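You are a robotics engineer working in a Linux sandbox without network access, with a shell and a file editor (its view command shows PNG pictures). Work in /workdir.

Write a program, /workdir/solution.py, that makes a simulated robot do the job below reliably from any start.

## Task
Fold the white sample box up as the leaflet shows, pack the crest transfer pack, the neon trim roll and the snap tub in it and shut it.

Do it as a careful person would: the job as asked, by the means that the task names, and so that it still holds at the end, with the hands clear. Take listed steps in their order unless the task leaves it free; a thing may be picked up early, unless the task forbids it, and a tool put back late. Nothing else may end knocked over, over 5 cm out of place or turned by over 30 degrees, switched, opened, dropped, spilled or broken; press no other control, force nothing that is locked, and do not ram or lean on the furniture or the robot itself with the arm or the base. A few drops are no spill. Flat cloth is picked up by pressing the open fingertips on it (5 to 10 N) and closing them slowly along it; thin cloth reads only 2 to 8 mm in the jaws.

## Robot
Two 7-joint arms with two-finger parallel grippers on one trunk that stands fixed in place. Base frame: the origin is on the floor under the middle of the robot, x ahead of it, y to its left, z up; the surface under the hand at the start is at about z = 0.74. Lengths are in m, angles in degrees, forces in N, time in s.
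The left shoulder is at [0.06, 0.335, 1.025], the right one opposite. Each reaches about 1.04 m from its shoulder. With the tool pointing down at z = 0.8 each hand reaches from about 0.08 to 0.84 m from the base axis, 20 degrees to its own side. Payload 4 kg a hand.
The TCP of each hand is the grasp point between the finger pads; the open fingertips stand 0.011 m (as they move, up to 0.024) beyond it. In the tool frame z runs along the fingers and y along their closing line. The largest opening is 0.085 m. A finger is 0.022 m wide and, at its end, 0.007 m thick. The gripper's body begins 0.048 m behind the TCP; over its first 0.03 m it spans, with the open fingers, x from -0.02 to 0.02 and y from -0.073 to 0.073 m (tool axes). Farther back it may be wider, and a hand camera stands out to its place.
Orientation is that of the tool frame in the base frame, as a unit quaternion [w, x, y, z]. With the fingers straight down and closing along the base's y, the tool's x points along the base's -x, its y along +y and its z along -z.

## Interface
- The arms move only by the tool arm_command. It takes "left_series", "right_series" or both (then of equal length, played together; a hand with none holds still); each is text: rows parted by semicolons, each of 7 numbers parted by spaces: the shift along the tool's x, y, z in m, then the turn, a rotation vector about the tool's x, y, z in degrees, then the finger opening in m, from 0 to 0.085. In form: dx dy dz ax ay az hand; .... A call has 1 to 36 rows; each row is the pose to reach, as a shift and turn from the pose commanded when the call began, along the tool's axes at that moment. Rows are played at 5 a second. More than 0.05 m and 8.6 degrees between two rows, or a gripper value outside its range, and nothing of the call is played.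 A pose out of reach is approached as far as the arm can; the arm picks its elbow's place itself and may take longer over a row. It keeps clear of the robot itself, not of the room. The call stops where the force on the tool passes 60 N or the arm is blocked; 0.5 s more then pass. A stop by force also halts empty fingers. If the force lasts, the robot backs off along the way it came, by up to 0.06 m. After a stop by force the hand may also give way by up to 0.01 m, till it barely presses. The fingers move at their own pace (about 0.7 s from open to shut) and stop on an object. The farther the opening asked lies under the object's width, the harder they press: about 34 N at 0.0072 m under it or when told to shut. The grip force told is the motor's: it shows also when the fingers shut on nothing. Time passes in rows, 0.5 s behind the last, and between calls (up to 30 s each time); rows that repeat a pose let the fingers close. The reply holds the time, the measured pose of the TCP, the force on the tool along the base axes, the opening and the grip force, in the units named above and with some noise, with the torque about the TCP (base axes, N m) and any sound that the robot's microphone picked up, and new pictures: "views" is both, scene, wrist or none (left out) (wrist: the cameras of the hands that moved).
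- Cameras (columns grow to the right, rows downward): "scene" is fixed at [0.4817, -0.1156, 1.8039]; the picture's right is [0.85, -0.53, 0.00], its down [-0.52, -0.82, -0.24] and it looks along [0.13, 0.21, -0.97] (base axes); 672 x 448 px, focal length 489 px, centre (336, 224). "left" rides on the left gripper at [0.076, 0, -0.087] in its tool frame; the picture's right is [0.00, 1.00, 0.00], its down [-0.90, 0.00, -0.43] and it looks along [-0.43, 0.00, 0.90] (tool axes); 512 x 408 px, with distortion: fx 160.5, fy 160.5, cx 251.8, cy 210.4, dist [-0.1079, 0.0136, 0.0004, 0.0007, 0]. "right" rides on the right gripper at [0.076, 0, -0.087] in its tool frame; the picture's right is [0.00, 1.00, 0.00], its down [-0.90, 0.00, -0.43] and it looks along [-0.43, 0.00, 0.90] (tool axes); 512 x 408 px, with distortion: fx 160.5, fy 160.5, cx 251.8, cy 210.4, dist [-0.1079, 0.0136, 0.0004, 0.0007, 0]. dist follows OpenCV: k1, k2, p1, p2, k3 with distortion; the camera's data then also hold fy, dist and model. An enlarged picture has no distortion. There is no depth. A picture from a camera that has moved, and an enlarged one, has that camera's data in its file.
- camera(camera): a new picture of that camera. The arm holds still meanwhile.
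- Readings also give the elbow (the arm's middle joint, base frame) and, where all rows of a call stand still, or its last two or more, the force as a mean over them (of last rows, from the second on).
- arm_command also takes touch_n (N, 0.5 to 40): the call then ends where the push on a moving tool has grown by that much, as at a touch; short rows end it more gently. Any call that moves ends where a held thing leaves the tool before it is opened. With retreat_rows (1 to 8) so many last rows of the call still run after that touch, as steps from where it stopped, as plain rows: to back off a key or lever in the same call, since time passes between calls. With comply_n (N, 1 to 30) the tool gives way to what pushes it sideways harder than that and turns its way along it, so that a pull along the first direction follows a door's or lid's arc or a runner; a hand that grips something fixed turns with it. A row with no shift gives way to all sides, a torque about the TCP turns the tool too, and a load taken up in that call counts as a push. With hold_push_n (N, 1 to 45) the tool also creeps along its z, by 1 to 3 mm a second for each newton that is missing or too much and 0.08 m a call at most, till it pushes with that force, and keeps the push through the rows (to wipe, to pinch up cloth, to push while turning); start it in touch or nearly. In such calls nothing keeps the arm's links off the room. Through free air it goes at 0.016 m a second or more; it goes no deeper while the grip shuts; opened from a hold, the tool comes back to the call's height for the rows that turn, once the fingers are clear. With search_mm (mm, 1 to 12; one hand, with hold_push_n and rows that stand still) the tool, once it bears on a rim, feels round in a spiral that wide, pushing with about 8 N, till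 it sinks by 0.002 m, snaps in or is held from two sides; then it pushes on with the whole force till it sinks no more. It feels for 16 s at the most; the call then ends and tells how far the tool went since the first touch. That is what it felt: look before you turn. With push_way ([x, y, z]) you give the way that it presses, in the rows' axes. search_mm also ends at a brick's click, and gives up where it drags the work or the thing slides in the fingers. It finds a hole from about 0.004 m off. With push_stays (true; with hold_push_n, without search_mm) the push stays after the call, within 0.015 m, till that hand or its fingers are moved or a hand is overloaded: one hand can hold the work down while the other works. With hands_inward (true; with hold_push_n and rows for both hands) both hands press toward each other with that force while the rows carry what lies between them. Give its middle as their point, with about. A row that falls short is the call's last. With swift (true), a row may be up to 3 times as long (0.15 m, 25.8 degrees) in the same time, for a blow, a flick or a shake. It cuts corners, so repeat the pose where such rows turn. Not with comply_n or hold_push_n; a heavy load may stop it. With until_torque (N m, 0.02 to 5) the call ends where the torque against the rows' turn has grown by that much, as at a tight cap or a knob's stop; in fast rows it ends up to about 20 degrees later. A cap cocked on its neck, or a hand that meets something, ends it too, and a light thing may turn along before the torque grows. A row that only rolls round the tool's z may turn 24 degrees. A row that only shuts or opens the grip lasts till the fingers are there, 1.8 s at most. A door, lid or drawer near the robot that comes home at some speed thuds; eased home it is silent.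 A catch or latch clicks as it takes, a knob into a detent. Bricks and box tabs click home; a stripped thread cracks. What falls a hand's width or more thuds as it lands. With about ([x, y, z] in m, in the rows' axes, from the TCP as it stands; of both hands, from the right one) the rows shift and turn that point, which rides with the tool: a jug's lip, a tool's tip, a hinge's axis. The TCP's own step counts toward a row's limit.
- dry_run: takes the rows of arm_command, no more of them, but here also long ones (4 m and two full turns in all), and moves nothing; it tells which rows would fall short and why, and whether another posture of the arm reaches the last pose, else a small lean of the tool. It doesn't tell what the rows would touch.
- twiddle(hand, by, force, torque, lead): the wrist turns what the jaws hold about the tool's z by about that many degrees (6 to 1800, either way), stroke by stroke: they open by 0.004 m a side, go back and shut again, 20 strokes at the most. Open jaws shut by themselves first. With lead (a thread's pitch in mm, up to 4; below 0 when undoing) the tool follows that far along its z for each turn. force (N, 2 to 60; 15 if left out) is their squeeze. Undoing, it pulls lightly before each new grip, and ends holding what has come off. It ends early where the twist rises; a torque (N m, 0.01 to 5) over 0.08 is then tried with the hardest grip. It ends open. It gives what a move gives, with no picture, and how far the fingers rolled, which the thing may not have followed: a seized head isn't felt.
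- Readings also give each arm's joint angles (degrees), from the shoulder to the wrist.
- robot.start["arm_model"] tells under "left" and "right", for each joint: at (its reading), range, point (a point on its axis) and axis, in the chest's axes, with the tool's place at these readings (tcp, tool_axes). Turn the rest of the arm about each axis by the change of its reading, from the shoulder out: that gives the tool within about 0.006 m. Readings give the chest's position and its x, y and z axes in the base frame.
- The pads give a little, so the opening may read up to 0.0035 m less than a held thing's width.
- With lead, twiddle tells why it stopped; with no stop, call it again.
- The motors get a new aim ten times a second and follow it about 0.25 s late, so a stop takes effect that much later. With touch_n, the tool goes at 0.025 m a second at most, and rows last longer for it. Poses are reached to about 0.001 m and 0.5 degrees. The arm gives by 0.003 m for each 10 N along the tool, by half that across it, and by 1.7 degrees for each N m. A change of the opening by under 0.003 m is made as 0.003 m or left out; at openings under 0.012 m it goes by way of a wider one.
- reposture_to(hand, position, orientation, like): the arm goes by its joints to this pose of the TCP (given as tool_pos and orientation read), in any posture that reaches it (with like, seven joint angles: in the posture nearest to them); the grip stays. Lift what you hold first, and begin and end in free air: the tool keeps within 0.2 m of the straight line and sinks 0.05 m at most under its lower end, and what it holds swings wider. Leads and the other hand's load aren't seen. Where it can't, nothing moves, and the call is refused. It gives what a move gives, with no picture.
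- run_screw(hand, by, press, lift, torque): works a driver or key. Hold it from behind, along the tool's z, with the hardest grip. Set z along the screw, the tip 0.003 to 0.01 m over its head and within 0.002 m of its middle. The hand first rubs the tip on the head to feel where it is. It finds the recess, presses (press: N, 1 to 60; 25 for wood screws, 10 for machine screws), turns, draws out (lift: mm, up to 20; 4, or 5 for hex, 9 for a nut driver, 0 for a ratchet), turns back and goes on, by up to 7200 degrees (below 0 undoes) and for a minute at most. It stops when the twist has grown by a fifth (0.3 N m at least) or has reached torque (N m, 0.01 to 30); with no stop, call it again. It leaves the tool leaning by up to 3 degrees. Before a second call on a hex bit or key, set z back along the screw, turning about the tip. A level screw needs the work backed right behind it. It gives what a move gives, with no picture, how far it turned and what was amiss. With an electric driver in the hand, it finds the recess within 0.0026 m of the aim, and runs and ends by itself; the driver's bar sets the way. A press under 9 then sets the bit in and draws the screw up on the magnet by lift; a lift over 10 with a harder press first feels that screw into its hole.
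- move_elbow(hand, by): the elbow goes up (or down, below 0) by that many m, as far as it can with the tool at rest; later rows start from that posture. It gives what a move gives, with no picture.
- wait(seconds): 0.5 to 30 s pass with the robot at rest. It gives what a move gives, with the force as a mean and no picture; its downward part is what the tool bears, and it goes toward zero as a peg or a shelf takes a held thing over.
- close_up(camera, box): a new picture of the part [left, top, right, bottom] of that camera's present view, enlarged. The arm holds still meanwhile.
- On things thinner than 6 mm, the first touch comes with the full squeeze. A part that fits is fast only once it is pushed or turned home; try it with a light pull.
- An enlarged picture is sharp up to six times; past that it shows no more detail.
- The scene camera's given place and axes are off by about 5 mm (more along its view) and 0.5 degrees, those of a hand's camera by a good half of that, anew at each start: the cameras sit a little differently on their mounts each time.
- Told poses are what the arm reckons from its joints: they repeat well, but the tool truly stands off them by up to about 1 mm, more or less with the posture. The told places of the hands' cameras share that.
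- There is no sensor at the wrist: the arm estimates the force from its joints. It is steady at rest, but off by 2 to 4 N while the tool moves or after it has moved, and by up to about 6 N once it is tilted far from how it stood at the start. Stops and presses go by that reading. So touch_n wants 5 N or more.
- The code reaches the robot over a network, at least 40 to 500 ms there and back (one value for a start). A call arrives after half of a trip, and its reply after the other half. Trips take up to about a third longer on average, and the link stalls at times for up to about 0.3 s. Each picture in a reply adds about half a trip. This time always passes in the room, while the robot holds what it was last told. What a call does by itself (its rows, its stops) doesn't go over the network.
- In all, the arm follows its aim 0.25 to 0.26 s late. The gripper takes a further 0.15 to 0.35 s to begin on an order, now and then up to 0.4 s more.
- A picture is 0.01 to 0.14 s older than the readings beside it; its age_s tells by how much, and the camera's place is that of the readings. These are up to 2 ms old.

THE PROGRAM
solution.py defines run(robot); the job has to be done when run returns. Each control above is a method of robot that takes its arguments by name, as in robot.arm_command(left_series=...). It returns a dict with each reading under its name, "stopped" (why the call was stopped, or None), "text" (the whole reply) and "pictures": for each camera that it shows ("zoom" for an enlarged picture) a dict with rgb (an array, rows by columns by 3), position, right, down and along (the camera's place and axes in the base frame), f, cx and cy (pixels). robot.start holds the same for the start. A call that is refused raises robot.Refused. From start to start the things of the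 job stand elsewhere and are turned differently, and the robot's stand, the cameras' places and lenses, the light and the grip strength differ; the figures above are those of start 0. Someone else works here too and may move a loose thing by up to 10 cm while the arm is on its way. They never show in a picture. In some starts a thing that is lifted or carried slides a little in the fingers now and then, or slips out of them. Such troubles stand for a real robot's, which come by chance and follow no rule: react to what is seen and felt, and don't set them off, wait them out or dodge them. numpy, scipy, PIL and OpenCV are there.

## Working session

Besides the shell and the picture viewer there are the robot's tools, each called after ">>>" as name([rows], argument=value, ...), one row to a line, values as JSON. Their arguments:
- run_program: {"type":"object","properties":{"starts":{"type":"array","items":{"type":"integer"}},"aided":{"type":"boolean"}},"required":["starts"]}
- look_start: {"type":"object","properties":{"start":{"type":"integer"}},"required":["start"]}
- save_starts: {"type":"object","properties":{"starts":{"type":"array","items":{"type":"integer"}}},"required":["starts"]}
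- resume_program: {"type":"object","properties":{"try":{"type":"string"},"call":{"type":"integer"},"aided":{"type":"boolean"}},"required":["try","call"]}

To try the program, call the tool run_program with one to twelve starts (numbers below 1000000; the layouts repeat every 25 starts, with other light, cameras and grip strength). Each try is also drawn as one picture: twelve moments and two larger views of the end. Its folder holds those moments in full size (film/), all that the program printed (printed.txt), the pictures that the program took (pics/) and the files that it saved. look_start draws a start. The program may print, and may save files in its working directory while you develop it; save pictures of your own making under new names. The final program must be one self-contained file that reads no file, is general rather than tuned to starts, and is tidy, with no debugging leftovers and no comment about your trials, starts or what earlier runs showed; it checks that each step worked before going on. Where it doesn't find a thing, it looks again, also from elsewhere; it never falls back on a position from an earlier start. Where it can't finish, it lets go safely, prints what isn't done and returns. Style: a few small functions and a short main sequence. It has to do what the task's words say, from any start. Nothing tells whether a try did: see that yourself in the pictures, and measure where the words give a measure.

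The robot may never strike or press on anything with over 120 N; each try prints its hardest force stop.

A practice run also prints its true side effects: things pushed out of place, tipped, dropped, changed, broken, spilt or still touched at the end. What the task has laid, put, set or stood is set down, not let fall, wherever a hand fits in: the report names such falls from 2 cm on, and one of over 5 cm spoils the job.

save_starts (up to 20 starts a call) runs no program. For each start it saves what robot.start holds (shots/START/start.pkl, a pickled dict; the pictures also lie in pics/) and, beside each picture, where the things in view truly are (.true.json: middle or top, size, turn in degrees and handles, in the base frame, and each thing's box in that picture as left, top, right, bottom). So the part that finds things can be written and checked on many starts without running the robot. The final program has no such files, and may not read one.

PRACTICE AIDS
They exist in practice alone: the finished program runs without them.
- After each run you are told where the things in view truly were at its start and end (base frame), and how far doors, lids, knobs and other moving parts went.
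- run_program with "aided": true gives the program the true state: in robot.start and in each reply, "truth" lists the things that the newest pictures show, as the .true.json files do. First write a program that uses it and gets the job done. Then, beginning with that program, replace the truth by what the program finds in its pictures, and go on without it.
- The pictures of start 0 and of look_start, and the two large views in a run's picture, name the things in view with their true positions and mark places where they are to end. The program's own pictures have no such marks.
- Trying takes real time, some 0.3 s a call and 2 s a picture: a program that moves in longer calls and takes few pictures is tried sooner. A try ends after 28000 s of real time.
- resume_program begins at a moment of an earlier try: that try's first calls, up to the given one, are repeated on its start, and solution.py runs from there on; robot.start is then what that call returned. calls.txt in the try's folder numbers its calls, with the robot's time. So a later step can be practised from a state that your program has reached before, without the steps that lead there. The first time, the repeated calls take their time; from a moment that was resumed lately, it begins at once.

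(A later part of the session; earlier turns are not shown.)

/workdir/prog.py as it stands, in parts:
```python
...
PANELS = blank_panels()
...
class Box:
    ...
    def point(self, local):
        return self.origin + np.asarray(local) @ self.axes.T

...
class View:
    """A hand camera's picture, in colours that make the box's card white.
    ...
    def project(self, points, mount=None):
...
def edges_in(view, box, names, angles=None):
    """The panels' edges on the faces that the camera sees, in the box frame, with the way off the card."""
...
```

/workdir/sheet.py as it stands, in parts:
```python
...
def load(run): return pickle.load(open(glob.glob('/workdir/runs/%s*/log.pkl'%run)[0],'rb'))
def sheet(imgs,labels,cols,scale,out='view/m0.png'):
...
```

>>> run_program(starts=[19,13,0], aided=true)

```text
start 19: the program ran to its end; ended at 374 s after 166 calls; force stops 1, the hardest at 68 N; side effects: sample box is still touched; sample box front is still touched; sample box inner is still touched; picture: runs/043_start19/film.png
truly, at the start (base frame, m): white sample box middle [0.659, 0.009, 0.741], turned 152.0 degrees; crest transfer pack middle [0.546, 0.398, 0.751], turned 75.0 degrees; white sample box inside top [0.658, 0.008, 0.743], turned 152.0 degrees; neon trim roll middle [0.514, -0.371, 0.752], turned 144.0 degrees; snap tub middle [0.637, -0.307, 0.755], turned -153.0 degrees; white sample box right front ear middle [0.612, 0.156, 0.741], turned to -0.0 degrees (shut 90.0, open 0.0); white sample box right side middle [0.561, 0.061, 0.741], turned to 0.0 degrees (shut 90.0, open 0.0); white sample box lid flap middle [0.517, -0.258, 0.741], turned to 0.0 degrees (shut 90.0, open 0.0); white sample box front wall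 middle [0.709, 0.102, 0.741], turned to -0.0 degrees (shut 90.0, open 0.0); white sample box lid middle [0.562, -0.173, 0.741], turned to 0.0 degrees (shut 90.0, open 0.0); white sample box wall top middle [0.721, 0.127, 0.741], turned to -0.0 degrees (shut 90.0, open 0.0); white sample box right back ear middle [0.512, -0.032, 0.741], turned to 0.0 degrees (shut 90.0, open 0.0); white sample box inner wall middle [0.734, 0.15, 0.741], turned to 0.0 degrees (shut 90.0, open 0.0); white sample box left lid wing middle [0.649, -0.223, 0.741], turned to 0.0 degrees (shut 90.0, open 0.0); white sample box right lid wing middle [0.472, -0.129, 0.741], turned to 0.0 degrees (shut 90.0, open 0.0); white sample box back wall middle [0.609, -0.084, 0.741], turned to -0.0 degrees (shut 90.0, open 0.0)
truly, at the end (base frame, m): white sample box middle [0.584, 0.011, 0.741], turned 176.0 degrees; crest transfer pack middle [0.546, 0.398, 0.751], turned 75.0 degrees; white sample box inside top [0.584, 0.009, 0.743], turned 176.0 degrees; neon trim roll middle [0.514, -0.371, 0.752], turned 144.0 degrees; white sample box wall top middle [0.589, 0.077, 0.789], turned to 47.7 degrees (shut 90.0, open 0.0); white sample box inner wall middle [0.587, 0.05, 0.792], turned to 24.3 degrees (shut 90.0, open 0.0); white sample box back wall middle [0.576, -0.095, 0.741], turned to 0.0 degrees (shut 90.0, open 0.0); white sample box front wall middle [0.589, 0.086, 0.765], turned to 105.1 degrees (shut 90.0, open 0.0); white sample box right back ear middle [0.508, -0.061, 0.774], turned to 93.4 degrees (shut 90.0, open 0.0); white sample box left back ear middle [0.648, -0.073, 0.774], turned to 88.6 degrees (shut 90.0, open 0.0); white sample box right front ear middle [0.505, 0.069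, 0.769], turned to 152.7 degrees (shut 90.0, open 0.0); white sample box left front ear middle [0.67, 0.057, 0.769], turned to 151.7 degrees (shut 90.0, open 0.0); white sample box right side middle [0.489, 0.018, 0.764], turned to 68.3 degrees (shut 90.0, open 0.0); white sample box left side middle [0.679, 0.004, 0.764], turned to 68.2 degrees (shut 90.0, open 0.0); white sample box lid middle [0.569, -0.195, 0.741], turned to -0.0 degrees (shut 90.0, open 0.0); white sample box right lid wing middle [0.469, -0.191, 0.742], turned to 0.0 degrees (shut 90.0, open 0.0)
truly, parts that move: white sample box right front ear turns from 90 (shut) to 0 (open) degrees: -0 at the start, -33.8 to 172 on the way, 152.7 at the end; white sample box right side turns from 90 (shut) to 0 (open) degrees: 0 at the start, 0 to 148.1 on the way, 68.3 at the end; white sample box lid flap turns from 90 (shut) to 0 (open) degrees: 0 at the start, 0 to 0 on the way, 0 at the end; white sample box front wall turns from 90 (shut) to 0 (open) degrees: -0 at the start, -0 to 105.1 on the way, 105.1 at the end; white sample box lid turns from 90 (shut) to 0 (open) degrees: 0 at the start, -0.1 to 0 on the way, -0 at the end; white sample box wall top turns from 90 (shut) to 0 (open) degrees: -0 at the start, -0 to 54.8 on the way, 47.7 at the end; white sample box right back ear turns from 90 (shut) to 0 (open) degrees: 0 at the start, -33.7 to 157.2 on the way, 93.4 at the end; white sample box inner wall turns from 90 (shut) to 0 (open) degrees: 0 at the start, 0 to 24.3 on the way, 24.3 at the end
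=42 l n=131 660.9,11.0,-28.4 err 1.9,2.0,-0.4 
   seen t=50 r n=107 657.8,-0.1,-28.1 err -1.2,-9.1,-0.1 
   seen t=54 r n=108 666.2,12.1,-27.8 err 7.2,3.1,0.2 
   seen t=59 r n=99 657.6,12.1,-28.4 err -1.4,3.1,-0.4 
== place_blank t=64.3
   tub t=67 [ 636.6 -308.1] 0 err [-0.4 -1.1] 
   tub t=68 [ 636.6 -307.4] 0 err [-0.4 -0.4] 
   TRUE MOVE snap tub [ 637. -307.  755.] -> [ 633. -350.  755.] tilt 0
   tub t=81 [ 632.6 -350.7] 0 err [-0.4 -0.7] 
   seen t=86 l n=196 657.8,8.0,-28.4 err -1.2,-1.0,-0.4 
   seen t=102 l n=192 575.8,71.1,-3.0 err -0.2,-0.9,0.0 
   seen t=115 l n=187 557.7,54.8,-0.3 err -1.3,-1.2,-0.3 
== fold_sides t=117.5
   seen t=123 l n=131 558.0,55.2,-0.3 err -1.0,-0.8,-0.3 
   seen t=153 l n=104 555.6,55.8,1.0 err -0.4,-1.2,0.0 *fs 84/84
   seen t=180 l n=85 558.6,56.0,0.4 err -0.4,-1.0,-0.6 *ns 86/87
== fold_ears t=180.5
   seen t=198 l n=97 553.0,54.4,3.1 err -1.0,-0.6,-0.9 *ffe 25/95
   seen t=215 l n=103 553.6,55.1,3.3 err -0.4,0.1,-0.7 *ffe 27/95
   seen t=232 l n=111 553.9,55.0,3.4 err -1.1,-1.0,-0.6 *ffe 97/96
   seen t=248 l n=115 578.1,18.7,-0.8 err -0.9,-1.3,-0.8 *nfe 30/28
   seen t=264 l n=117 582.3,12.9,-4.7 err -0.7,-1.1,-0.7 *nfe 103/102
   seen t=273 r n=133 580.4,13.3,-4.1 err -0.6,-1.7,-0.1 
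   seen t=292 r n=132 580.3,12.8,-4.1 err -0.7,-2.2,-0.1 *fbe 93/89
   seen t=308 r n=134 580.6,12.9,-4.1 err -0.4,-1.1,-0.1 *nbe 25/89
   seen t=325 r n=134 580.5,12.9,-4.1 err -0.5,-1.1,-0.1 *nbe 79/94
== lock_front_wall t=329.0
   seen t=334 l n=124 580.1,13.4,-4.5 err -0.9,-0.6,-0.5 
   seen t=357 l n=103 578.2,12.1,-4.0 err -2.8,-1.9,0.0 wt 0/16
   t=373.8 ['roll_front_wall'] stopped in row 22 (left hand): the force on the tool passed its limit  
Traceback (most recent call last):
  File "/workdir/prog.py", line 723, in lock_front_wall
    if roll_front_wall(cell, hand) and press_tabs_home(cell, hand):
       ~~~~~~~~~~~~~~~^^^^^^^^^^^^
  File "/workdir/prog.py", line 690, in roll_front_wall
    cell.move(hand, [on_inner_wall(a) for a in np.linspace(90, 156, 12)] + [on_inner_wall(156)] * 2, step=2)
    ~~~~~~~~~^^^^^^^^^^^^^^^^^^^^^^^^^^^^^^^^^^^^^^^^^^^^^^^^^^^^^^^^^^^^^^^^^^^^^^^^^^^^^^^^^^^^^^^^^^^^^^^
  File "/workdir/prog.py", line 512, in move
    raise Failed(f'the {hand} hand was stopped: {self.arms.reading["stopped"]}')
prog.Failed: the left hand was stopped: stopped in row 22 (left hand): the force on the tool passed its limit at 68 N (the readings are from after the stop); the commanded pose is now the measured one

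start 13: the program ran to its end; ended at 202 s after 89 calls; force stops 1, the hardest at 76 N; side effects: sample box is still touched; sample box left front ear is still touched; picture: runs/043_start13/film.png
truly, at the start (base frame, m): white sample box middle [0.614, -0.073, 0.741], turned 20.0 degrees; crest transfer pack middle [0.612, 0.337, 0.751], turned 166.0 degrees; white sample box inside top [0.614, -0.071, 0.743], turned 20.0 degrees; neon trim roll middle [0.753, -0.322, 0.752], turned 47.0 degrees; snap tub middle [0.895, -0.268, 0.755], turned -104.0 degrees; white sample box left front ear middle [0.548, -0.212, 0.741], turned to -0.0 degrees (shut 90.0, open 0.0); white sample box inner wall middle [0.67, -0.223, 0.741], turned to 0.0 degrees (shut 90.0, open 0.0); white sample box wall top middle [0.66, -0.198, 0.741], turned to -0.0 degrees (shut 90.0, open 0.0); white sample box front wall middle [0.651, -0.172, 0.741], turned to -0.0 degrees (shut 90.0, open 0.0); white sample box lid middle [0.543, 0.121, 0.741], turned to -0.0 degrees (shut 90.0, open 0.0); white sample box lid flap middle [0.51, 0.211, 0.741], turned to 0.0 degrees (shut 90.0, open 0.0); white sample box left lid wing middle [0.448, 0.089, 0.741], turned to 0.0 degrees (shut 90.0, open 0.0); white sample box left side middle [0.511, -0.111, 0.741], turned to 0.0 degrees (shut 90.0, open 0.0); white sample box right lid wing middle [0.636, 0.158, 0.741], turned to 0.0 degrees (shut 90.0, open 0.0); white sample box back wall middle [0.578, 0.026, 0.741], turned to -0.0 degrees (shut 90.0, open 0.0); white sample box left back ear middle [0.474, -0.012, 0.741], turned to 0.0 degrees (shut 90.0, open 0.0)
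truly, at the end (base frame, m): white sample box middle [0.564, -0.057, 0.741], turned 0.0 degrees; crest transfer pack middle [0.619, 0.368, 0.751], turned 166.0 degrees; white sample box inside top [0.564, -0.055, 0.743], turned 0.0 degrees; neon trim roll middle [0.753, -0.322, 0.752], turned 47.0 degrees; snap tub middle [0.895, -0.268, 0.755], turned -104.0 degrees; white sample box left front ear middle [0.464, -0.164, 0.762], turned to -15.2 degrees (shut 90.0, open 0.0); white sample box back wall middle [0.563, 0.049, 0.741], turned to 0.0 degrees (shut 90.0, open 0.0); white sample box right side middle [0.654, -0.056, 0.765], turned to 81.4 degrees (shut 90.0, open 0.0); white sample box left side middle [0.47, -0.058, 0.765], turned to 73.4 degrees (shut 90.0, open 0.0); white sample box right back ear middle [0.656, 0.049, 0.765], turned to -6.9 degrees (shut 90.0, open 0.0); white sample box left back ear middle [0.459, 0.045, 0.761], turned to -23.2 degrees (shut 90.0, open 0.0); white sample box front wall middle [0.565, -0.163, 0.742], turned to 0.3 degrees (shut 90.0, open 0.0); white sample box wall top middle [0.565, -0.19, 0.742], turned to 0.1 degrees (shut 90.0, open 0.0); white sample box inner wall middle [0.565, -0.217, 0.742], turned to -0.0 degrees (shut 90.0, open 0.0); white sample box right front ear middle [0.626, -0.135, 0.77], turned to 89.7 degrees (shut 90.0, open 0.0); white sample box lid middle [0.562, 0.149, 0.741], turned to -0.0 degrees (shut 90.0, open 0.0)
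truly, parts that move: white sample box left front ear turns from 90 (shut) to 0 (open) degrees: -0 at the start, -48.6 to -0 on the way, -15.2 at the end; white sample box inner wall turns from 90 (shut) to 0 (open) degrees: 0 at the start, 0 to 0 on the way, -0 at the end; white sample box wall top turns from 90 (shut) to 0 (open) degrees: -0 at the start, -0 to 0.1 on the way, 0.1 at the end; white sample box front wall turns from 90 (shut) to 0 (open) degrees: -0 at the start, -0 to 0.3 on the way, 0.3 at the end; white sample box lid turns from 90 (shut) to 0 (open) degrees: -0 at the start, -0.1 to -0 on the way, -0 at the end; white sample box lid flap turns from 90 (shut) to 0 (open) degrees: 0 at the start, 0 to 0.1 on the way, 0.1 at the end; white sample box left lid wing turns from 90 (shut) to 0 (open) degrees: 0 at the start, 0 to 0 on the way, 0 at the end; white sample box left side turns from 90 (shut) to 0 (open) degrees: 0 at the start, -0.1 to 151.8 on the way, 73.4 at the end
== survey_table t=0.0
   pack t=20 [614.5 336.6] 76 err [ 2.5 -0.4] 0
   roll t=20 [ 762.5 -328.8] 0 err [ 9.5 -6.8] 
   tub t=20 [ 903.9 -270.7] 0 err [ 8.9 -2.7] 
   pack t=24 [614.5 335.9] 80 err [ 2.5 -1.1] 4
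   roll t=24 [ 751.9 -324.8] 0 err [-1.1 -2.8] 
   tub t=24 [ 891.2 -270.7] 0 err [-3.8 -2.7] 
== calibrate_cameras t=30.5
   seen t=35 r n=104 611.7,-71.0,19.9 err -2.3,2.0,-0.1 
   seen t=40 r n=142 612.0,-75.7,19.9 err -2.0,-2.7,-0.1 
   seen t=44 r n=65 617.2,-74.5,19.5 err 3.2,-1.5,-0.5 
   seen t=54 l n=122 614.4,-74.1,20.6 err 0.4,-1.1,0.6 
   seen t=58 l n=153 620.2,-75.3,20.5 err 6.2,-2.3,0.5 
   seen t=63 l n=117 617.6,-67.5,20.6 err 3.6,5.5,0.6 
== place_blank t=68.0
   pack t=71 [613.8 337.8] 76 err [1.8 0.8] 0
   pack t=73 [614. 338.] 76 err [2. 1.] 0
   TRUE MOVE crest transfer pack [612. 337. 751.] -> [619. 368. 751.] tilt 0
   pack t=88 [620.6 369.3] 76 err [1.6 1.3] 0
   seen t=94 r n=194 614.1,-73.1,20.0 err 0.1,-0.1,-0.0 
   seen t=110 r n=196 560.9,-57.3,-0.3 err -0.1,-0.3,-0.3 
== fold_sides t=113.5
   seen t=120 r n=139 560.8,-57.4,-0.4 err -0.2,-0.4,-0.4 
   seen t=151 r n=113 560.1,-57.8,-0.8 err 0.1,-0.8,0.2 *fs 84/84
   seen t=179 r n=102 563.0,-57.6,0.1 err 0.0,-0.6,0.1 *ns 89/89
== fold_ears t=179.2
   seen t=199 r n=107 563.4,-57.3,0.1 err 0.4,-0.3,0.1 *ffe 90/90
   t=201.7 ['sweep_ear'] stopped in row 7 (right hand): the force on the tool passed its limit  
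Traceback (most recent call last):
  File "/workdir/prog.py", line 630, in fold_ear
    sweep_ear(cell, hand, side, end, angle)
    ~~~~~~~~~^^^^^^^^^^^^^^^^^^^^^^^^^^^^^^
  File "/workdir/prog.py", line 622, in sweep_ear
    cell.move(hand, [at(-15, 90)] * 2 + [at(a) for a in np.linspace(-15, angle, 15)] + [at(angle)])
    ~~~~~~~~~^^^^^^^^^^^^^^^^^^^^^^^^^^^^^^^^^^^^^^^^^^^^^^^^^^^^^^^^^^^^^^^^^^^^^^^^^^^^^^^^^^^^^^
  File "/workdir/prog.py", line 512, in move
    raise Failed(f'the {hand} hand was stopped: {self.arms.reading["stopped"]}')
prog.Failed: the right hand was stopped: stopped in row 7 (right hand): the force on the tool passed its limit at 76 N (the readings are from after the stop); the commanded pose is now the measured one

start 0: the program ran to its end; ended at 298 s after 118 calls; force stops 0; side effects: sample box is still touched; picture: runs/043_start0/film.png
truly, at the start (base frame, m): white sample box middle [0.612, -0.028, 0.741], turned -17.0 degrees; crest transfer pack middle [0.583, 0.423, 0.751], turned 141.0 degrees; white sample box inside top [0.613, -0.026, 0.743], turned -17.0 degrees; neon trim roll middle [0.572, -0.278, 0.752], turned 64.0 degrees; snap tub middle [0.714, -0.339, 0.755], turned -26.0 degrees; white sample box left back ear middle [0.537, 0.105, 0.741], turned to 0.0 degrees (shut 90.0, open 0.0); white sample box left lid wing middle [0.576, 0.202, 0.741], turned to 0.0 degrees (shut 90.0, open 0.0); white sample box back wall middle [0.643, 0.074, 0.741], turned to -0.0 degrees (shut 90.0, open 0.0); white sample box lid middle [0.671, 0.17, 0.741], turned to 0.0 degrees (shut 90.0, open 0.0); white sample box left side middle [0.506, 0.004, 0.741], turned to 0.0 degrees (shut 90.0, open 0.0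); white sample box inner wall middle [0.566, -0.181, 0.741], turned to 0.0 degrees (shut 90.0, open 0.0); white sample box wall top middle [0.574, -0.155, 0.741], turned to -0.0 degrees (shut 90.0, open 0.0); white sample box front wall middle [0.582, -0.129, 0.741], turned to -0.0 degrees (shut 90.0, open 0.0); white sample box left front ear middle [0.475, -0.099, 0.741], turned to -0.0 degrees (shut 90.0, open 0.0); white sample box lid flap middle [0.699, 0.262, 0.741], turned to 0.0 degrees (shut 90.0, open 0.0); white sample box right lid wing middle [0.769, 0.144, 0.741], turned to 0.0 degrees (shut 90.0, open 0.0)
truly, at the end (base frame, m): white sample box middle [0.559, -0.052, 0.741], turned 1.0 degrees; crest transfer pack middle [0.583, 0.423, 0.751], turned 141.0 degrees; white sample box inside top [0.559, -0.051, 0.743], turned 1.0 degrees; neon trim roll middle [0.572, -0.321, 0.752], turned 64.0 degrees; snap tub middle [0.714, -0.339, 0.755], turned -26.0 degrees; white sample box back wall middle [0.557, 0.053, 0.742], turned to 0.0 degrees (shut 90.0, open 0.0); white sample box left side middle [0.47, -0.054, 0.766], turned to 84.0 degrees (shut 90.0, open 0.0); white sample box right side middle [0.649, -0.051, 0.765], turned to 82.4 degrees (shut 90.0, open 0.0); white sample box right back ear middle [0.65, 0.054, 0.765], turned to -8.4 degrees (shut 90.0, open 0.0); white sample box left back ear middle [0.459, 0.049, 0.764], turned to -19.1 degrees (shut 90.0, open 0.0); white sample box left front ear middle [0.5, -0.128, 0.768], turned to 96.6 degrees (shut 90.0, open 0.0); white sample box right front ear middle [0.621, -0.13, 0.769], turned to 89.5 degrees (shut 90.0, open 0.0); white sample box front wall middle [0.561, -0.158, 0.741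], turned to -0.0 degrees (shut 90.0, open 0.0); white sample box lid middle [0.555, 0.154, 0.742], turned to -0.0 degrees (shut 90.0, open 0.0); white sample box wall top middle [0.562, -0.185, 0.742], turned to 0.4 degrees (shut 90.0, open 0.0); white sample box inner wall middle [0.562, -0.212, 0.742], turned to 0.0 degrees (shut 90.0, open 0.0)
truly, parts that move: white sample box left back ear turns from 90 (shut) to 0 (open) degrees: 0 at the start, -40.8 to 0 on the way, -19.1 at the end; white sample box left lid wing turns from 90 (shut) to 0 (open) degrees: 0 at the start, 0 to 0 on the way, 0 at the end; white sample box back wall turns from 90 (shut) to 0 (open) degrees: -0 at the start, -0.1 to -0 on the way, 0 at the end; white sample box lid turns from 90 (shut) to 0 (open) degrees: 0 at the start, -0.1 to 0.1 on the way, -0 at the end; white sample box left side turns from 90 (shut) to 0 (open) degrees: 0 at the start, -0.1 to 149.8 on the way, 84 at the end; white sample box inner wall turns from 90 (shut) to 0 (open) degrees: 0 at the start, 0 to 0 on the way, 0 at the end; white sample box wall top turns from 90 (shut) to 0 (open) degrees: -0 at the start, -0 to 0.4 on the way, 0.4 at the end; white sample box front wall turns from 90 (shut) to 0 (open) degrees: -0 at the start, -0 to -0 on the way, -0 at the end
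== survey_table t=0.0
   pack t=21 [585.8 423.9] 52 err [2.8 0.9] 2
   roll t=21 [ 575.2 -287.4] 0 err [ 3.2 -9.4] 
   tub t=21 [ 719.2 -348.1] 0 err [ 5.2 -9.1] 
   pack t=25 [584.6 427.2] 57 err [1.6 4.2] 6
   tub t=25 [ 714.5 -337.5] 0 err [0.5 1.5] 
== calibrate_cameras t=33.0
   seen t=37 r n=93 612.8,-26.2,-17.0 err 0.8,1.8,0.0 
   seen t=42 r n=133 610.7,-27.3,-17.0 err -1.3,0.7,0.0 
   seen t=48 r n=93 611.6,-27.6,-16.7 err -0.4,0.4,0.3 
   seen t=58 l n=106 611.4,-30.2,-17.0 err -0.6,-2.2,-0.0 
   seen t=64 l n=133 617.8,-26.4,-16.7 err 5.8,1.6,0.3 
   seen t=70 l n=116 613.8,-20.8,-16.9 err 1.8,7.2,0.1 
== place_blank t=77.1
   roll t=80 [ 572.6 -278.7] 0 err [ 0.6 -0.7] 
   roll t=82 [ 571.9 -278. ] 0 err [-0.1  0. ] 
   TRUE MOVE neon trim roll [ 572. -278.  752.] -> [ 572. -321.  752.] tilt 0
   roll t=99 [ 571.9 -320.8] 0 err [-0.1  0.2] 
   roll t=102 [ 571.9 -321.5] 0 err [-0.1 -0.5] 
   seen t=108 r n=194 612.3,-27.9,-16.8 err 0.3,0.1,0.2 
   seen t=127 r n=185 557.9,-48.5,-3.9 err -0.1,0.5,0.1 
   seen t=143 r n=192 555.0,-53.1,-0.6 err 0.0,-0.1,-0.6 
== fold_sides t=147.6
   seen t=154 r n=136 555.3,-53.9,-0.6 err 0.3,0.1,-0.6 
   seen t=187 r n=120 553.9,-54.3,-1.4 err 0.9,-0.3,-0.4 *fs 85/85
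   seen t=219 r n=100 556.6,-54.3,-0.6 err 0.6,-0.3,0.4 *ns 88/88
== fold_ears t=219.0
   seen t=239 r n=101 556.9,-53.9,-0.6 err 0.9,0.1,0.4 *ffe 90/90
   seen t=258 r n=105 559.7,-52.7,1.0 err 0.7,-0.7,-0.0 *nfe 24/92
   seen t=277 r n=101 559.5,-52.1,1.0 err 0.5,-0.1,0.0 *nfe 26/93
   seen t=296 r n=103 559.7,-52.4,1.0 err 0.7,-0.4,0.0 *nfe 25/97
Traceback (most recent call last):
  File "/workdir/dev.py", line 73, in run_steps
    f(cell)
    ~^^^^^^
  File "/workdir/prog.py", line 647, in fold_ears
    fold_ear(cell, box.front_hand, side, -1)
    ~~~~~~~~^^^^^^^^^^^^^^^^^^^^^^^^^^^^^^^^
  File "/workdir/prog.py", line 633, in fold_ear
    raise Failed(f'the {name} does not stay in')
prog.Failed: the near front ear does not stay in
```

```bash
cd /workdir && cat sheet.py vt_log.py && python3 - <<'E'
import pickle
for r in ('043_start0','043_start19'):
    L=pickle.load(open('runs/%s/log.pkl'%r,'rb'))
    print(r,[(i,e['stage'][:9],e['names']) for i,e in enumerate(L) if e['names']])
E
tail -25 runs/043_start19/trace.txt
```

```text
import sys,pickle,glob,cv2,numpy as np
import dev
def load(run): return pickle.load(open(glob.glob('/workdir/runs/%s*/log.pkl'%run)[0],'rb'))
def sheet(imgs,labels,cols,scale,out='view/m0.png'):
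    ims=[]
    for im,l in zip(imgs,labels):
        im=cv2.resize(np.ascontiguousarray(im[:,:,::-1]),None,fx=scale,fy=scale,interpolation=cv2.INTER_AREA if scale<1 else cv2.INTER_CUBIC)
        cv2.putText(im,l,(3,13),0,0.45,(0,255,255),1); ims.append(im)
    h=max(i.shape[0] for i in ims); w=max(i.shape[1] for i in ims)
    S=np.zeros((h*((len(ims)+cols-1)//cols),w*cols,3),np.uint8)
    for k,i in enumerate(ims): S[k//cols*h:k//cols*h+i.shape[0],k%cols*w:k%cols*w+i.shape[1]]=i
    cv2.imwrite(out,S)
if __name__=='__main__':
    L=load(sys.argv[1]); idx=eval(sys.argv[2]) if len(sys.argv)>2 else range(len(L))
    sheet([L[i]['pic']['rgb'] for i in idx],['%d %s %s %s'%(i,L[i]['stage'],L[i]['hand'][0],L[i]['names']) for i in idx],int(sys.argv[3]) if len(sys.argv)>3 else 5,float(sys.argv[4]) if len(sys.argv)>4 else .6)
# offline check of the box vision on logged views
import sys,time,copy,cv2
from sheet import load,sheet
import prog as P, dev
from prog import *
from dev import tbox,tangles,short
def overlay(v,box):
    im=cv2.resize(v.picture['rgb'],None,fx=2,fy=2,interpolation=cv2.INTER_CUBIC)
    e=edges_in(v,box,[n for n in PANELS if n not in box.hidden])
    for q in v.project(box.point(e.points)):
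        if np.all(abs(q)<2000): cv2.circle(im,tuple(((q*2+.5)*8).round().astype(int)),9,(255,0,0),-1,cv2.LINE_AA,3)
    return im[100:560,130:900]
def err(box,T):
    c,yaw,sign=tbox(T); return '%5.1f %5.1f %4.1f'%(*(box.origin-c)[:2],box.yaw-yaw)
def check(runs,show=(),jit=3):
    L=sum((load(r) for r in runs),[]); rng=np.random.default_rng(0)
    white={e['hand']:P.View(e['pic'],np.zeros(6)).white for e in L[:2]}; mount={h:np.zeros(6) for h in white}
    V=lambda e:P.View(e['pic'],mount[e['hand']],white[e['hand']])
    box=P.find_blank([V(e) for e in L[:2]]); print('blank',err(box,L[0]['T']))
    for h in white:
        vs=[V(e) for e in L if e['stage']=='calibrate' and e['hand']==h]
        search_placing(box,vs,PANELS,8,2.4,2); n=fit_box(box,vs,PANELS,mount_too=True); mount[h]=vs[0].mount
        print(h,n,np.round(mount[h],2).tolist(),err(box,L[0]['T']),'edge',P.find_table_edge(vs))
    ims=[];lab=[]
    for i,e in enumerate(L):
        T=e['T']
        if e['names'] is None:
            if e['stage']=='calibrate': continue
            o=''
            for th in THINGS:
                t=T.get(th.name)
                if t is None: continue
                p=P.find_thing(V(e),th,3 if t['centre'][2]*1000-th.height/2>742 else 0)
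                o+=' | '+('-' if p is None else '%.1f,%.1f'%tuple(p.p[:2]-1000*np.array(t['centre'][:2]))+(',%.0f°'%wrap(p.yaw-t['yaw']-90,180) if th.width!=th.length else ''))
            print(i,e['stage'][:10],e['hand'][0],o); continue
        box=copy.deepcopy(e['prior'])
        if not hasattr(box,'fixed'):
            box.fixed,box.hidden=[],[]
            if box.angles['inner wall']>70: box.lock()
        c,yaw,sign=tbox(T); box.origin=np.array([*(c[:2]+rng.uniform(-jit,jit,2)),TABLE]); box.yaw=yaw+rng.uniform(-1,1)
        v=V(e); t=time.time(); n=P.observe_box(box,v,e['names']); A=tangles(T,sign)
        print(i,e['stage'][:10],e['hand'][0],n,err(box,T),' '.join('%s%s %.0f/%.0f'%('*' if k in e['names'] else '',''.join(w[0] for w in k.split())+'g'*('wing' in k),box.angles[k],A[k]) for k in PANELS if k in A and (k in e['names'] or abs(box.angles[k]-A[k])>3)))
        if i in show: ims.append(overlay(v,box)); lab.append(str(i))
    if ims: sheet(ims,lab,2,1)
if __name__=='__main__': check(sys.argv[1].split(','),eval(sys.argv[2]) if len(sys.argv)>2 else ())
043_start0 [(16, 'fold_side', ['far side']), (17, 'fold_side', ['near side']), (18, 'fold_ears', ['far front ear']), (19, 'fold_ears', ['near front ear']), (20, 'fold_ears', ['near front ear']), (21, 'fold_ears', ['near front ear'])]
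043_start19 [(15, 'fold_side', ['far side']), (16, 'fold_side', ['near side']), (17, 'fold_ears', ['far front ear']), (18, 'fold_ears', ['far front ear']), (19, 'fold_ears', ['far front ear']), (20, 'fold_ears', ['near front ear']), (21, 'fold_ears', ['near front ear']), (23, 'fold_ears', ['far back ear']), (24, 'fold_ears', ['near back ear']), (25, 'fold_ears', ['near back ear']), (27, 'lock_fron', ['front wall'])]
t=279.6 ['sweep_ear'] l e[ 4.5 -7.6 16.1] F[ 0.1 -0.3 25.7] w0.0  
t=289.8 ['sweep_ear'] l e[ 4.5 -7.7 16.1] F[ 0.2 -0.3 25.7] w0.0  
t=291.6 ['look_down'] l e[ 4.5 -7.7 16.1] F[ 0.3 -0.3 25.7] w0.0  
t=297.0 ['sweep_ear'] l e[ 4.5 -7.7 16.1] F[ 0.2 -0.3 25.7] w0.0  
t=306.4 ['sweep_ear'] l e[ 4.6 -7.7 16.1] F[ 0.5 -0.5 25.6] w0.0  
t=308.1 ['look_down'] l e[ 4.6 -7.7 16.1] F[ 0.2 -0.3 25.8] w0.0  
t=313.5 ['sweep_ear'] l e[ 4.6 -7.7 16.1] F[ 0.3 -0.5 25.8] w0.0  
t=323.0 ['sweep_ear'] l e[ 4.6 -7.8 16.1] F[ 0.5 -0.5 25.6] w0.0  
t=324.6 ['look_down'] l e[ 4.6 -7.8 16.1] F[ 0.3 -0.4 25.7] w0.0  
t=326.8 ['unhold'] l e[-3.4 -5.3 -0.3] F[-0.1  0.   0. ] w0.0  
t=329.0 ['stand_by'] l e[-13.1  -4.4   0.5] F[ 1.5 -3.2 -1.4] w0.0  
t=331.2 ['hold'] l e[-13.   -4.5   0.3] F[ 0.4 -2.4 -1.5] w0.0  
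t=332.2 ['hold'] l e[-13.5  -4.5   0.5] F[ 0.2 -1.7 -1.8] w0.0 | r e[ 7.   3.5 20.9] F[-0.2 -2.1 36.6] w0.0  
t=334.2 ['look_down'] l e[-8.  -7.  -1.9] F[-1.1 -1.3 -1.2] w0.0 | r e[ 7.   3.5 20.8] F[-0.1 -1.8 36.7] w0.0  
t=338.7 ['lift_edge'] l e[-6.5 -5.3  5.2] F[-2.2 -1.8 11.7] w40.5 | r e[ 7.   3.5 20.8] F[ 0.1 -1.9 36.5] w0.0  
t=340.4 ['lift_edge'] l e[-3.5  3.8  6.5] F[-0.3 10.2 11.4] w40.5 | r e[ 7.   3.5 20.8] F[ 0.1 -2.1 36.5] w0.0  
t=348.2 ['lift_edge'] l e[-5.5 -2.3 -0.3] F[2.6 3.2 1.1] w40.0 | r e[ 7.1  2.7 20.6] F[-0.6 -3.4 37.2] w0.0  
t=352.6 ['lift_edge'] l e[-8.7 -5.5 -0.5] F[ 0.5 -2.8 -1.2] w40.0 | r e[ 7.1  2.7 20.6] F[-0.5 -3.3 37. ] w0.0  
t=353.8 ['lock_front_wall'] l e[-10.5  -4.3   0.9] F[ 1.3 -1.2  0.3] w40.0 | r e[ 7.1  2.7 20.6] F[-0.4 -3.4 37.1] w0.0  
t=357.4 ['look_down'] l e[-11.   -6.6  -1.5] F[ 0.7 -2.7 -0.7] w0.0 | r e[ 7.2  2.8 20.6] F[-0.3 -3.2 37. ] w0.0  
t=359.7 ['stand_front_wall'] l e[-8.4 -5.1 -0. ] F[ 1.3 -0.2 -1.5] w50.5 | r e[ 7.2  2.8 20.6] F[-0.3 -3.2 36.8] w0.0  
t=362.0 ['stand_front_wall'] l e[-6.4 -5.4  0.2] F[ 1.2 -0.2 -2.2] w50.5 | r e[ 7.2  2.8 20.6] F[-0.3 -3.2 37. ] w0.0  
t=367.3 ['stand_front_wall'] l e[-3.2 -2.4 -0.5] F[ 0.1  4.1 -0.6] w51.3 | r e[ 7.3  2.8 20.6] F[-0.1 -3.4 36.9] w0.0  
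t=368.9 ['roll_front_wall'] l e[-2.6 -3.7  2.8] F[-0.7  3.3  5.8] w50.5 | r e[ 7.3  2.7 20.6] F[-0.1 -3.3 36.7] w0.0  
t=373.8 ['roll_front_wall'] l e[ 0.6 -9.3 42.3] F[3.1 4.  4.5] w29.7 | r e[ 8.6  1.6 22.3] F[-0.8 -4.5  6.1] w0.0 stopped in row 22 (left hand): the force on the tool passed its limit at 68 N (the readings are from after the stop); the commanded pose is now the measured one 
```

View /workdir/runs/043_start19/film.png

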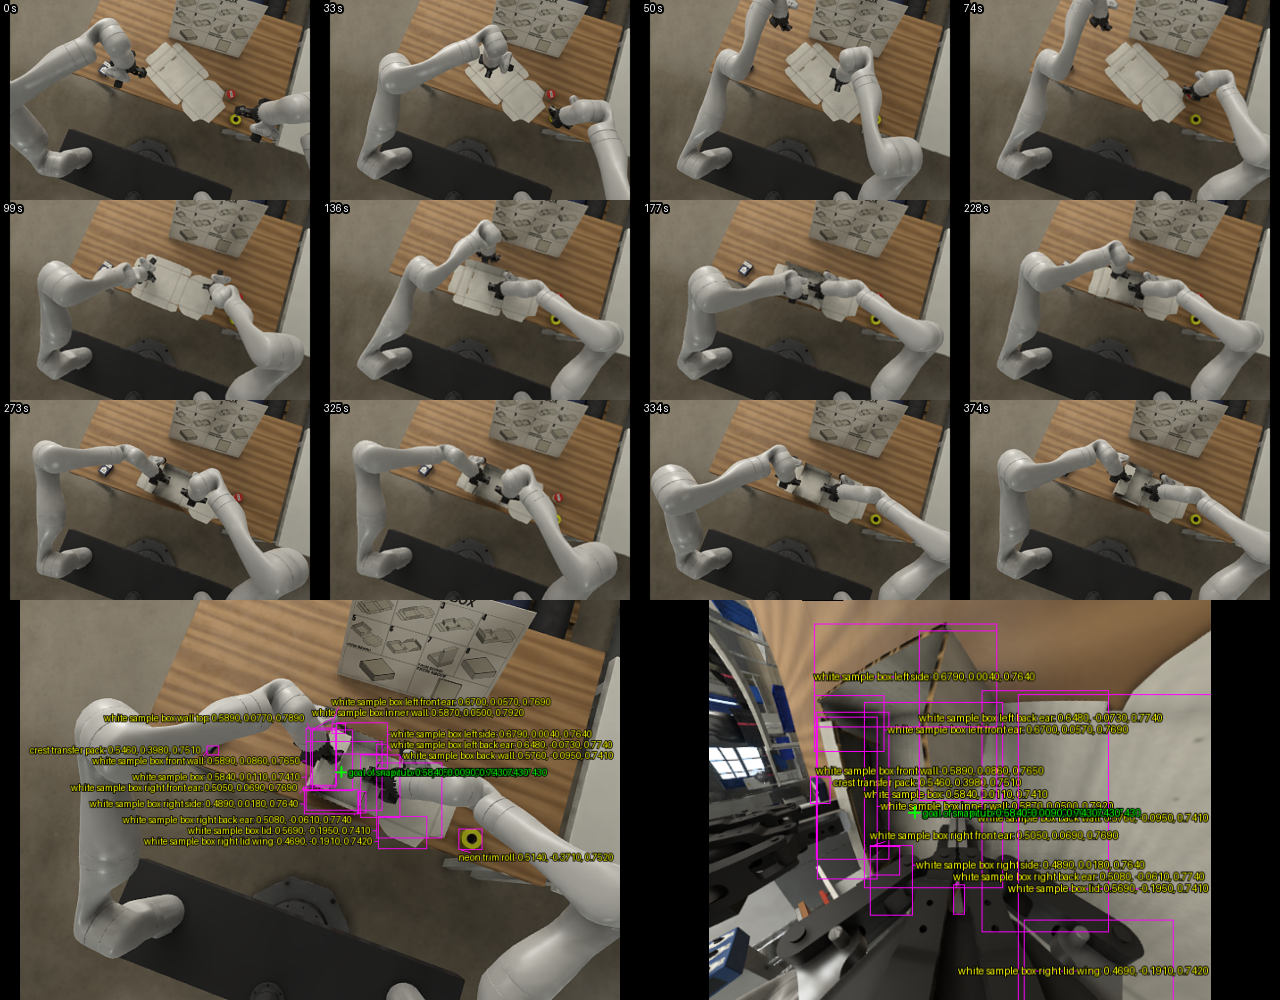

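```bash
cd /workdir && awk -F'[= ]' '$2>100 && $2<282' runs/043_start19/trace.txt | cut -c1-170; ls runs/043_start19; sed -n 1,3p runs/043_start19/calls.txt | cut -c1-200
```

```text
t=100.1 ['follow'] l e[-8.4 -3.6  0.7] F[ 0.7 -2.2 -1.4] w0.0  
t=102.3 ['look_down'] l e[-7.5 -7.6 -2.8] F[ 2.1 -1.2 -0.6] w0.0  
t=104.9 ['drag_blank'] l e[-8.  -2.6  2.4] F[ 0.2 -1.6 -0.5] w0.0  
t=106.3 ['drag_blank'] l e[-8.1 -2.4  2.6] F[-0.1 -1.7 -0.6] w0.0  
t=107.5 ['follow'] l e[-4.9 -2.9  1.9] F[ 2.  -2.  -1.3] w0.0  
t=109.2 ['follow'] l e[-3.  -2.   9.5] F[-2.6  0.9 11.1] w0.0 | r e[ 1.2 -0.   5.1] F[-2.3 -1.2  8.1] w0.0  
t=111.0 ['follow'] l e[ 1.4 -2.   9.4] F[4.7 1.6 8.3] w0.0 | r e[2.7 3.1 5.3] F[0.7 2.  6.9] w0.0  
t=112.6 ['follow'] l e[-7.6 -3.4  2.2] F[ 0.6 -1.3 -0.7] w0.0  
t=114.6 ['look_down'] l e[-7.5 -7.6 -2.9] F[-0.3 -3.   0.1] w0.0  
t=117.5 ['stand_by'] l e[-14.9  -5.6  -1.8] F[-0.3 -1.  -1.3] w0.0  
t=119.9 ['hold'] l e[-14.9  -5.9  -1.6] F[ 0.1 -1.9 -0.7] w0.0  
t=120.9 ['hold'] l e[-15.4  -5.8  -1.5] F[ 0.  -1.9 -0.6] w0.0 | r e[ 5.9  4.1 19.6] F[-1.  -1.9 31.5] w0.0  
t=123.1 ['look_down'] l e[-8.1 -7.1 -3. ] F[ 0.7 -0.6 -0.1] w0.0 | r e[ 5.9  4.  19.6] F[-1.1 -1.8 31.8] w0.0  
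t=126.3 ['lift_edge'] l e[-2.7 -0.3  5.2] F[ 2.4 -0.2  0.7] w40.0 | r e[ 5.9  4.  19.6] F[-1.1 -1.8 31.6] w0.0  
t=127.9 ['lift_edge'] l e[ 3.  -0.5  6.7] F[12.7 -3.8 -0.8] w40.0 | r e[ 5.6  4.1 19.6] F[-1.5 -2.  32. ] w0.0  
t=135.9 ['lift_edge'] l e[-2.1 -1.3  5.1] F[ 0.7 -1.9 -0.5] w40.0 | r e[ 3.9  4.4 19.6] F[-2.6 -1.9 33. ] w0.0  
t=140.3 ['crease'] l e[ 1.4 -4.1 11.9] F[ 3.5 -0.7 11.7] w40.5 | r e[ 4.   4.5 19.7] F[-2.5 -1.9 32.7] w0.0  
t=150.9 ['crease'] l e[-5.5 -1.3  3.2] F[ 0.4 -1.6 -1. ] w40.0 | r e[ 4.1  4.5 19.6] F[-2.6 -2.  33. ] w0.0  
t=153.1 ['look_down'] l e[-6.9 -7.2 -3. ] F[ 1.3 -2.8 -1.4] w0.0 | r e[ 4.1  4.5 19.6] F[-2.5 -1.9 33. ] w0.0  
t=155.8 ['lift_edge'] l e[ -1.3 -11.4  -7.2] F[ 0.4 -1.5  1.2] w40.0 | r e[ 4.2  4.5 19.7] F[-2.4 -1.7 32.9] w0.0  
t=157.4 ['lift_edge'] l e[ -4.6 -11.   -6.3] F[-5.8 -1.1 -0.1] w40.0 | r e[ 4.3  4.5 19.7] F[-2.2 -1.6 32.8] w0.0  
t=164.7 ['lift_edge'] l e[ -2.2 -10.1  -6.7] F[ 1.3 -1.  -0.4] w40.0 | r e[ 6.2  4.6 19.8] F[ 0.  -0.8 31.2] w0.0  
t=169.1 ['crease'] l e[ -5.4 -10.8   5.3] F[-7.8 -2.4 14.4] w41.3 | r e[ 6.3  4.6 19.8] F[ 0.4 -0.6 30.7] w0.0  
t=178.9 ['crease'] l e[ -5.2 -10.2  -5.4] F[ 0.5 -0.4 -1.7] w40.0 | r e[ 6.5  4.6 19.8] F[ 0.3 -0.6 31.2] w0.0  
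t=180.5 ['look_down'] l e[-7.  -7.2 -3. ] F[ 0.1 -1.8 -0.2] w0.0 | r e[ 6.5  4.6 19.8] F[ 0.2 -0.7 31.1] w0.0  
t=186.4 ['sweep_ear'] l e[-3.4 -4.5  1.1] F[-0.5  0.3  0.4] w0.0 | r e[ 3.3  2.4 19.7] F[-4.4 -4.4 32.9] w0.0  
t=195.9 ['sweep_ear'] l e[-8.  -3.6  0.8] F[ 0.1 -1.8 -2.2] w0.0 | r e[ 3.8  2.8 19.7] F[-3.8 -3.7 32.7] w0.0  
t=197.7 ['look_down'] l e[-8.6 -7.6 -2.9] F[ 2.2 -0.5  0.3] w0.0 | r e[ 3.8  2.8 19.7] F[-3.7 -3.8 32.6] w0.0  
t=203.4 ['sweep_ear'] l e[-3.8 -3.9  0.4] F[-1.6  0.3 -0.5] w0.0 | r e[ 3.9  2.9 19.6] F[-3.4 -3.4 32.6] w0.0  
t=212.8 ['sweep_ear'] l e[-8.1 -4.   0.8] F[ 1.2 -1.8  0. ] w0.0 | r e[ 4.2  3.1 19.6] F[-2.6 -2.5 31.2] w0.0  
t=214.7 ['look_down'] l e[-8.5 -7.5 -3.4] F[ 1.2 -1.9 -1.1] w0.0 | r e[ 4.3  3.1 19.6] F[-2.9 -3.  32.1] w0.0  
t=220.4 ['sweep_ear'] l e[-3.  -4.6  0.9] F[-0.8 -1.1 -0.6] w0.0 | r e[ 4.4  3.2 19.6] F[-2.8 -2.8 31.9] w0.0  
t=229.8 ['sweep_ear'] l e[-8.2 -3.8  1.1] F[ 0.5 -1.2 -0.4] w0.0 | r e[ 4.8  3.4 19.7] F[-2.4 -2.3 31.5] w0.0  
t=231.7 ['look_down'] l e[-8.4 -7.5 -3.4] F[ 0.  -1.3 -0.2] w0.0 | r e[ 4.9  3.5 19.7] F[-2.5 -2.5 31.7] w0.0  
t=236.9 ['sweep_ear'] l e[-3.3 11.3 -1.5] F[-5.8 30.  10.2] w0.0 | r e[14.  -9.9 20.1] F[  5.3 -18.6  33.2] w0.0  
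t=246.4 ['sweep_ear'] l e[-7.2 -7.9 -3.6] F[-0.6 -1.  -1.5] w0.0 | r e[14.1 -4.7 20. ] F[  6.3 -12.4  30.8] w0.0  
t=248.0 ['look_down'] l e[-8.2 -8.3 -3.1] F[ 1.1 -1.7 -1.3] w0.0 | r e[13.9 -4.4 20. ] F[  6.1 -12.2  30.8] w0.0  
t=253.3 ['sweep_ear'] l e[ 1.   1.7 -4.2] F[ 2.5 11.2 -1.4] w0.0 | r e[14.6 -6.  19.7] F[  6.6 -14.3  29.1] w0.0  
t=262.9 ['sweep_ear'] l e[-6.2 -6.9 -2. ] F[-0.2 -0.8 -0.6] w0.0 | r e[13.3 -3.4 20. ] F[  6.  -11.1  29.7] w0.0  
t=264.5 ['look_down'] l e[-7.5 -7.3 -2.3] F[ 1.8 -0.9 -2.4] w0.0 | r e[13.2 -3.3 20. ] F[  6.  -10.7  29.5] w0.0  
t=266.4 ['unhold'] l e[-7.1 -7.  -2.6] F[ 0.7 -0.9 -1.3] w0.0  
t=268.2 ['fold_ears'] l e[-7.2 -7.  -2.6] F[ 0.7 -1.5 -1.3] w0.0  
t=270.4 ['hold'] l e[-0.3 -5.4  1.4] F[ 0.1 -1.2  4.9] w0.0  
t=271.4 ['hold'] l e[ 4.5 -7.6 16.1] F[ 0.  -0.2 25.6] w0.0  
t=273.0 ['look_down'] l e[ 4.5 -7.6 16.1] F[ 0.1 -0.2 25.8] w0.0  
t=279.6 ['sweep_ear'] l e[ 4.5 -7.6 16.1] F[ 0.1 -0.3 25.7] w0.0  
calls.txt
film
film.png
log.pkl
pics
printed.txt
solution.py
state_calibrate_cameras.pkl
state_fold_ears.pkl
state_fold_sides.pkl
state_lock_front_wall.pkl
state_place_blank.pkl
state_survey_table.pkl
trace.txt
1 8.9 s reposture_to
2 18.3 s reposture_to
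3 20.3 s arm_command
```

```bash
cd /workdir && cat > ov.py <<'E'
# overlay of the fitted model on logged views: ov.py RUN "idx" [cols] [true]
import sys,cv2,copy
from sheet import load,sheet
import prog as P
from prog import *
from dev import tbox,tangles
def overlay(v,box,crop=(60,560,130,900)):
    im=cv2.resize(v.picture['rgb'],None,fx=2,fy=2,interpolation=cv2.INTER_CUBIC)
    e=edges_in(v,box,[n for n in PANELS if n not in box.hidden])
    for q in v.project(box.point(e.points)):
        if np.all(abs(q)<2000): cv2.circle(im,tuple(((q*2+.5)*8).round().astype(int)),7,(255,0,0),-1,cv2.LINE_AA,3)
    return im[crop[0]:crop[1],crop[2]:crop[3]]
if __name__=='__main__':
    ims=[];lab=[]
    for spec in sys.argv[1].split(','):
        run,i=spec.split(':'); e=load(run)[int(i)]; v=View(e['pic'],e['mount'],e['white'])
        ims.append(overlay(v,e['result']) if 'result' in e else cv2.resize(v.picture['rgb'],None,fx=2,fy=2)[60:560,130:900]); lab.append(spec)
    sheet(ims,lab,int(sys.argv[2]) if len(sys.argv)>2 else 2,float(sys.argv[3]) if len(sys.argv)>3 else 1)
E
python3 ov.py 043_start0:18,043_start0:19,043_start19:17,043_start19:24
```

```text
(no output)
```

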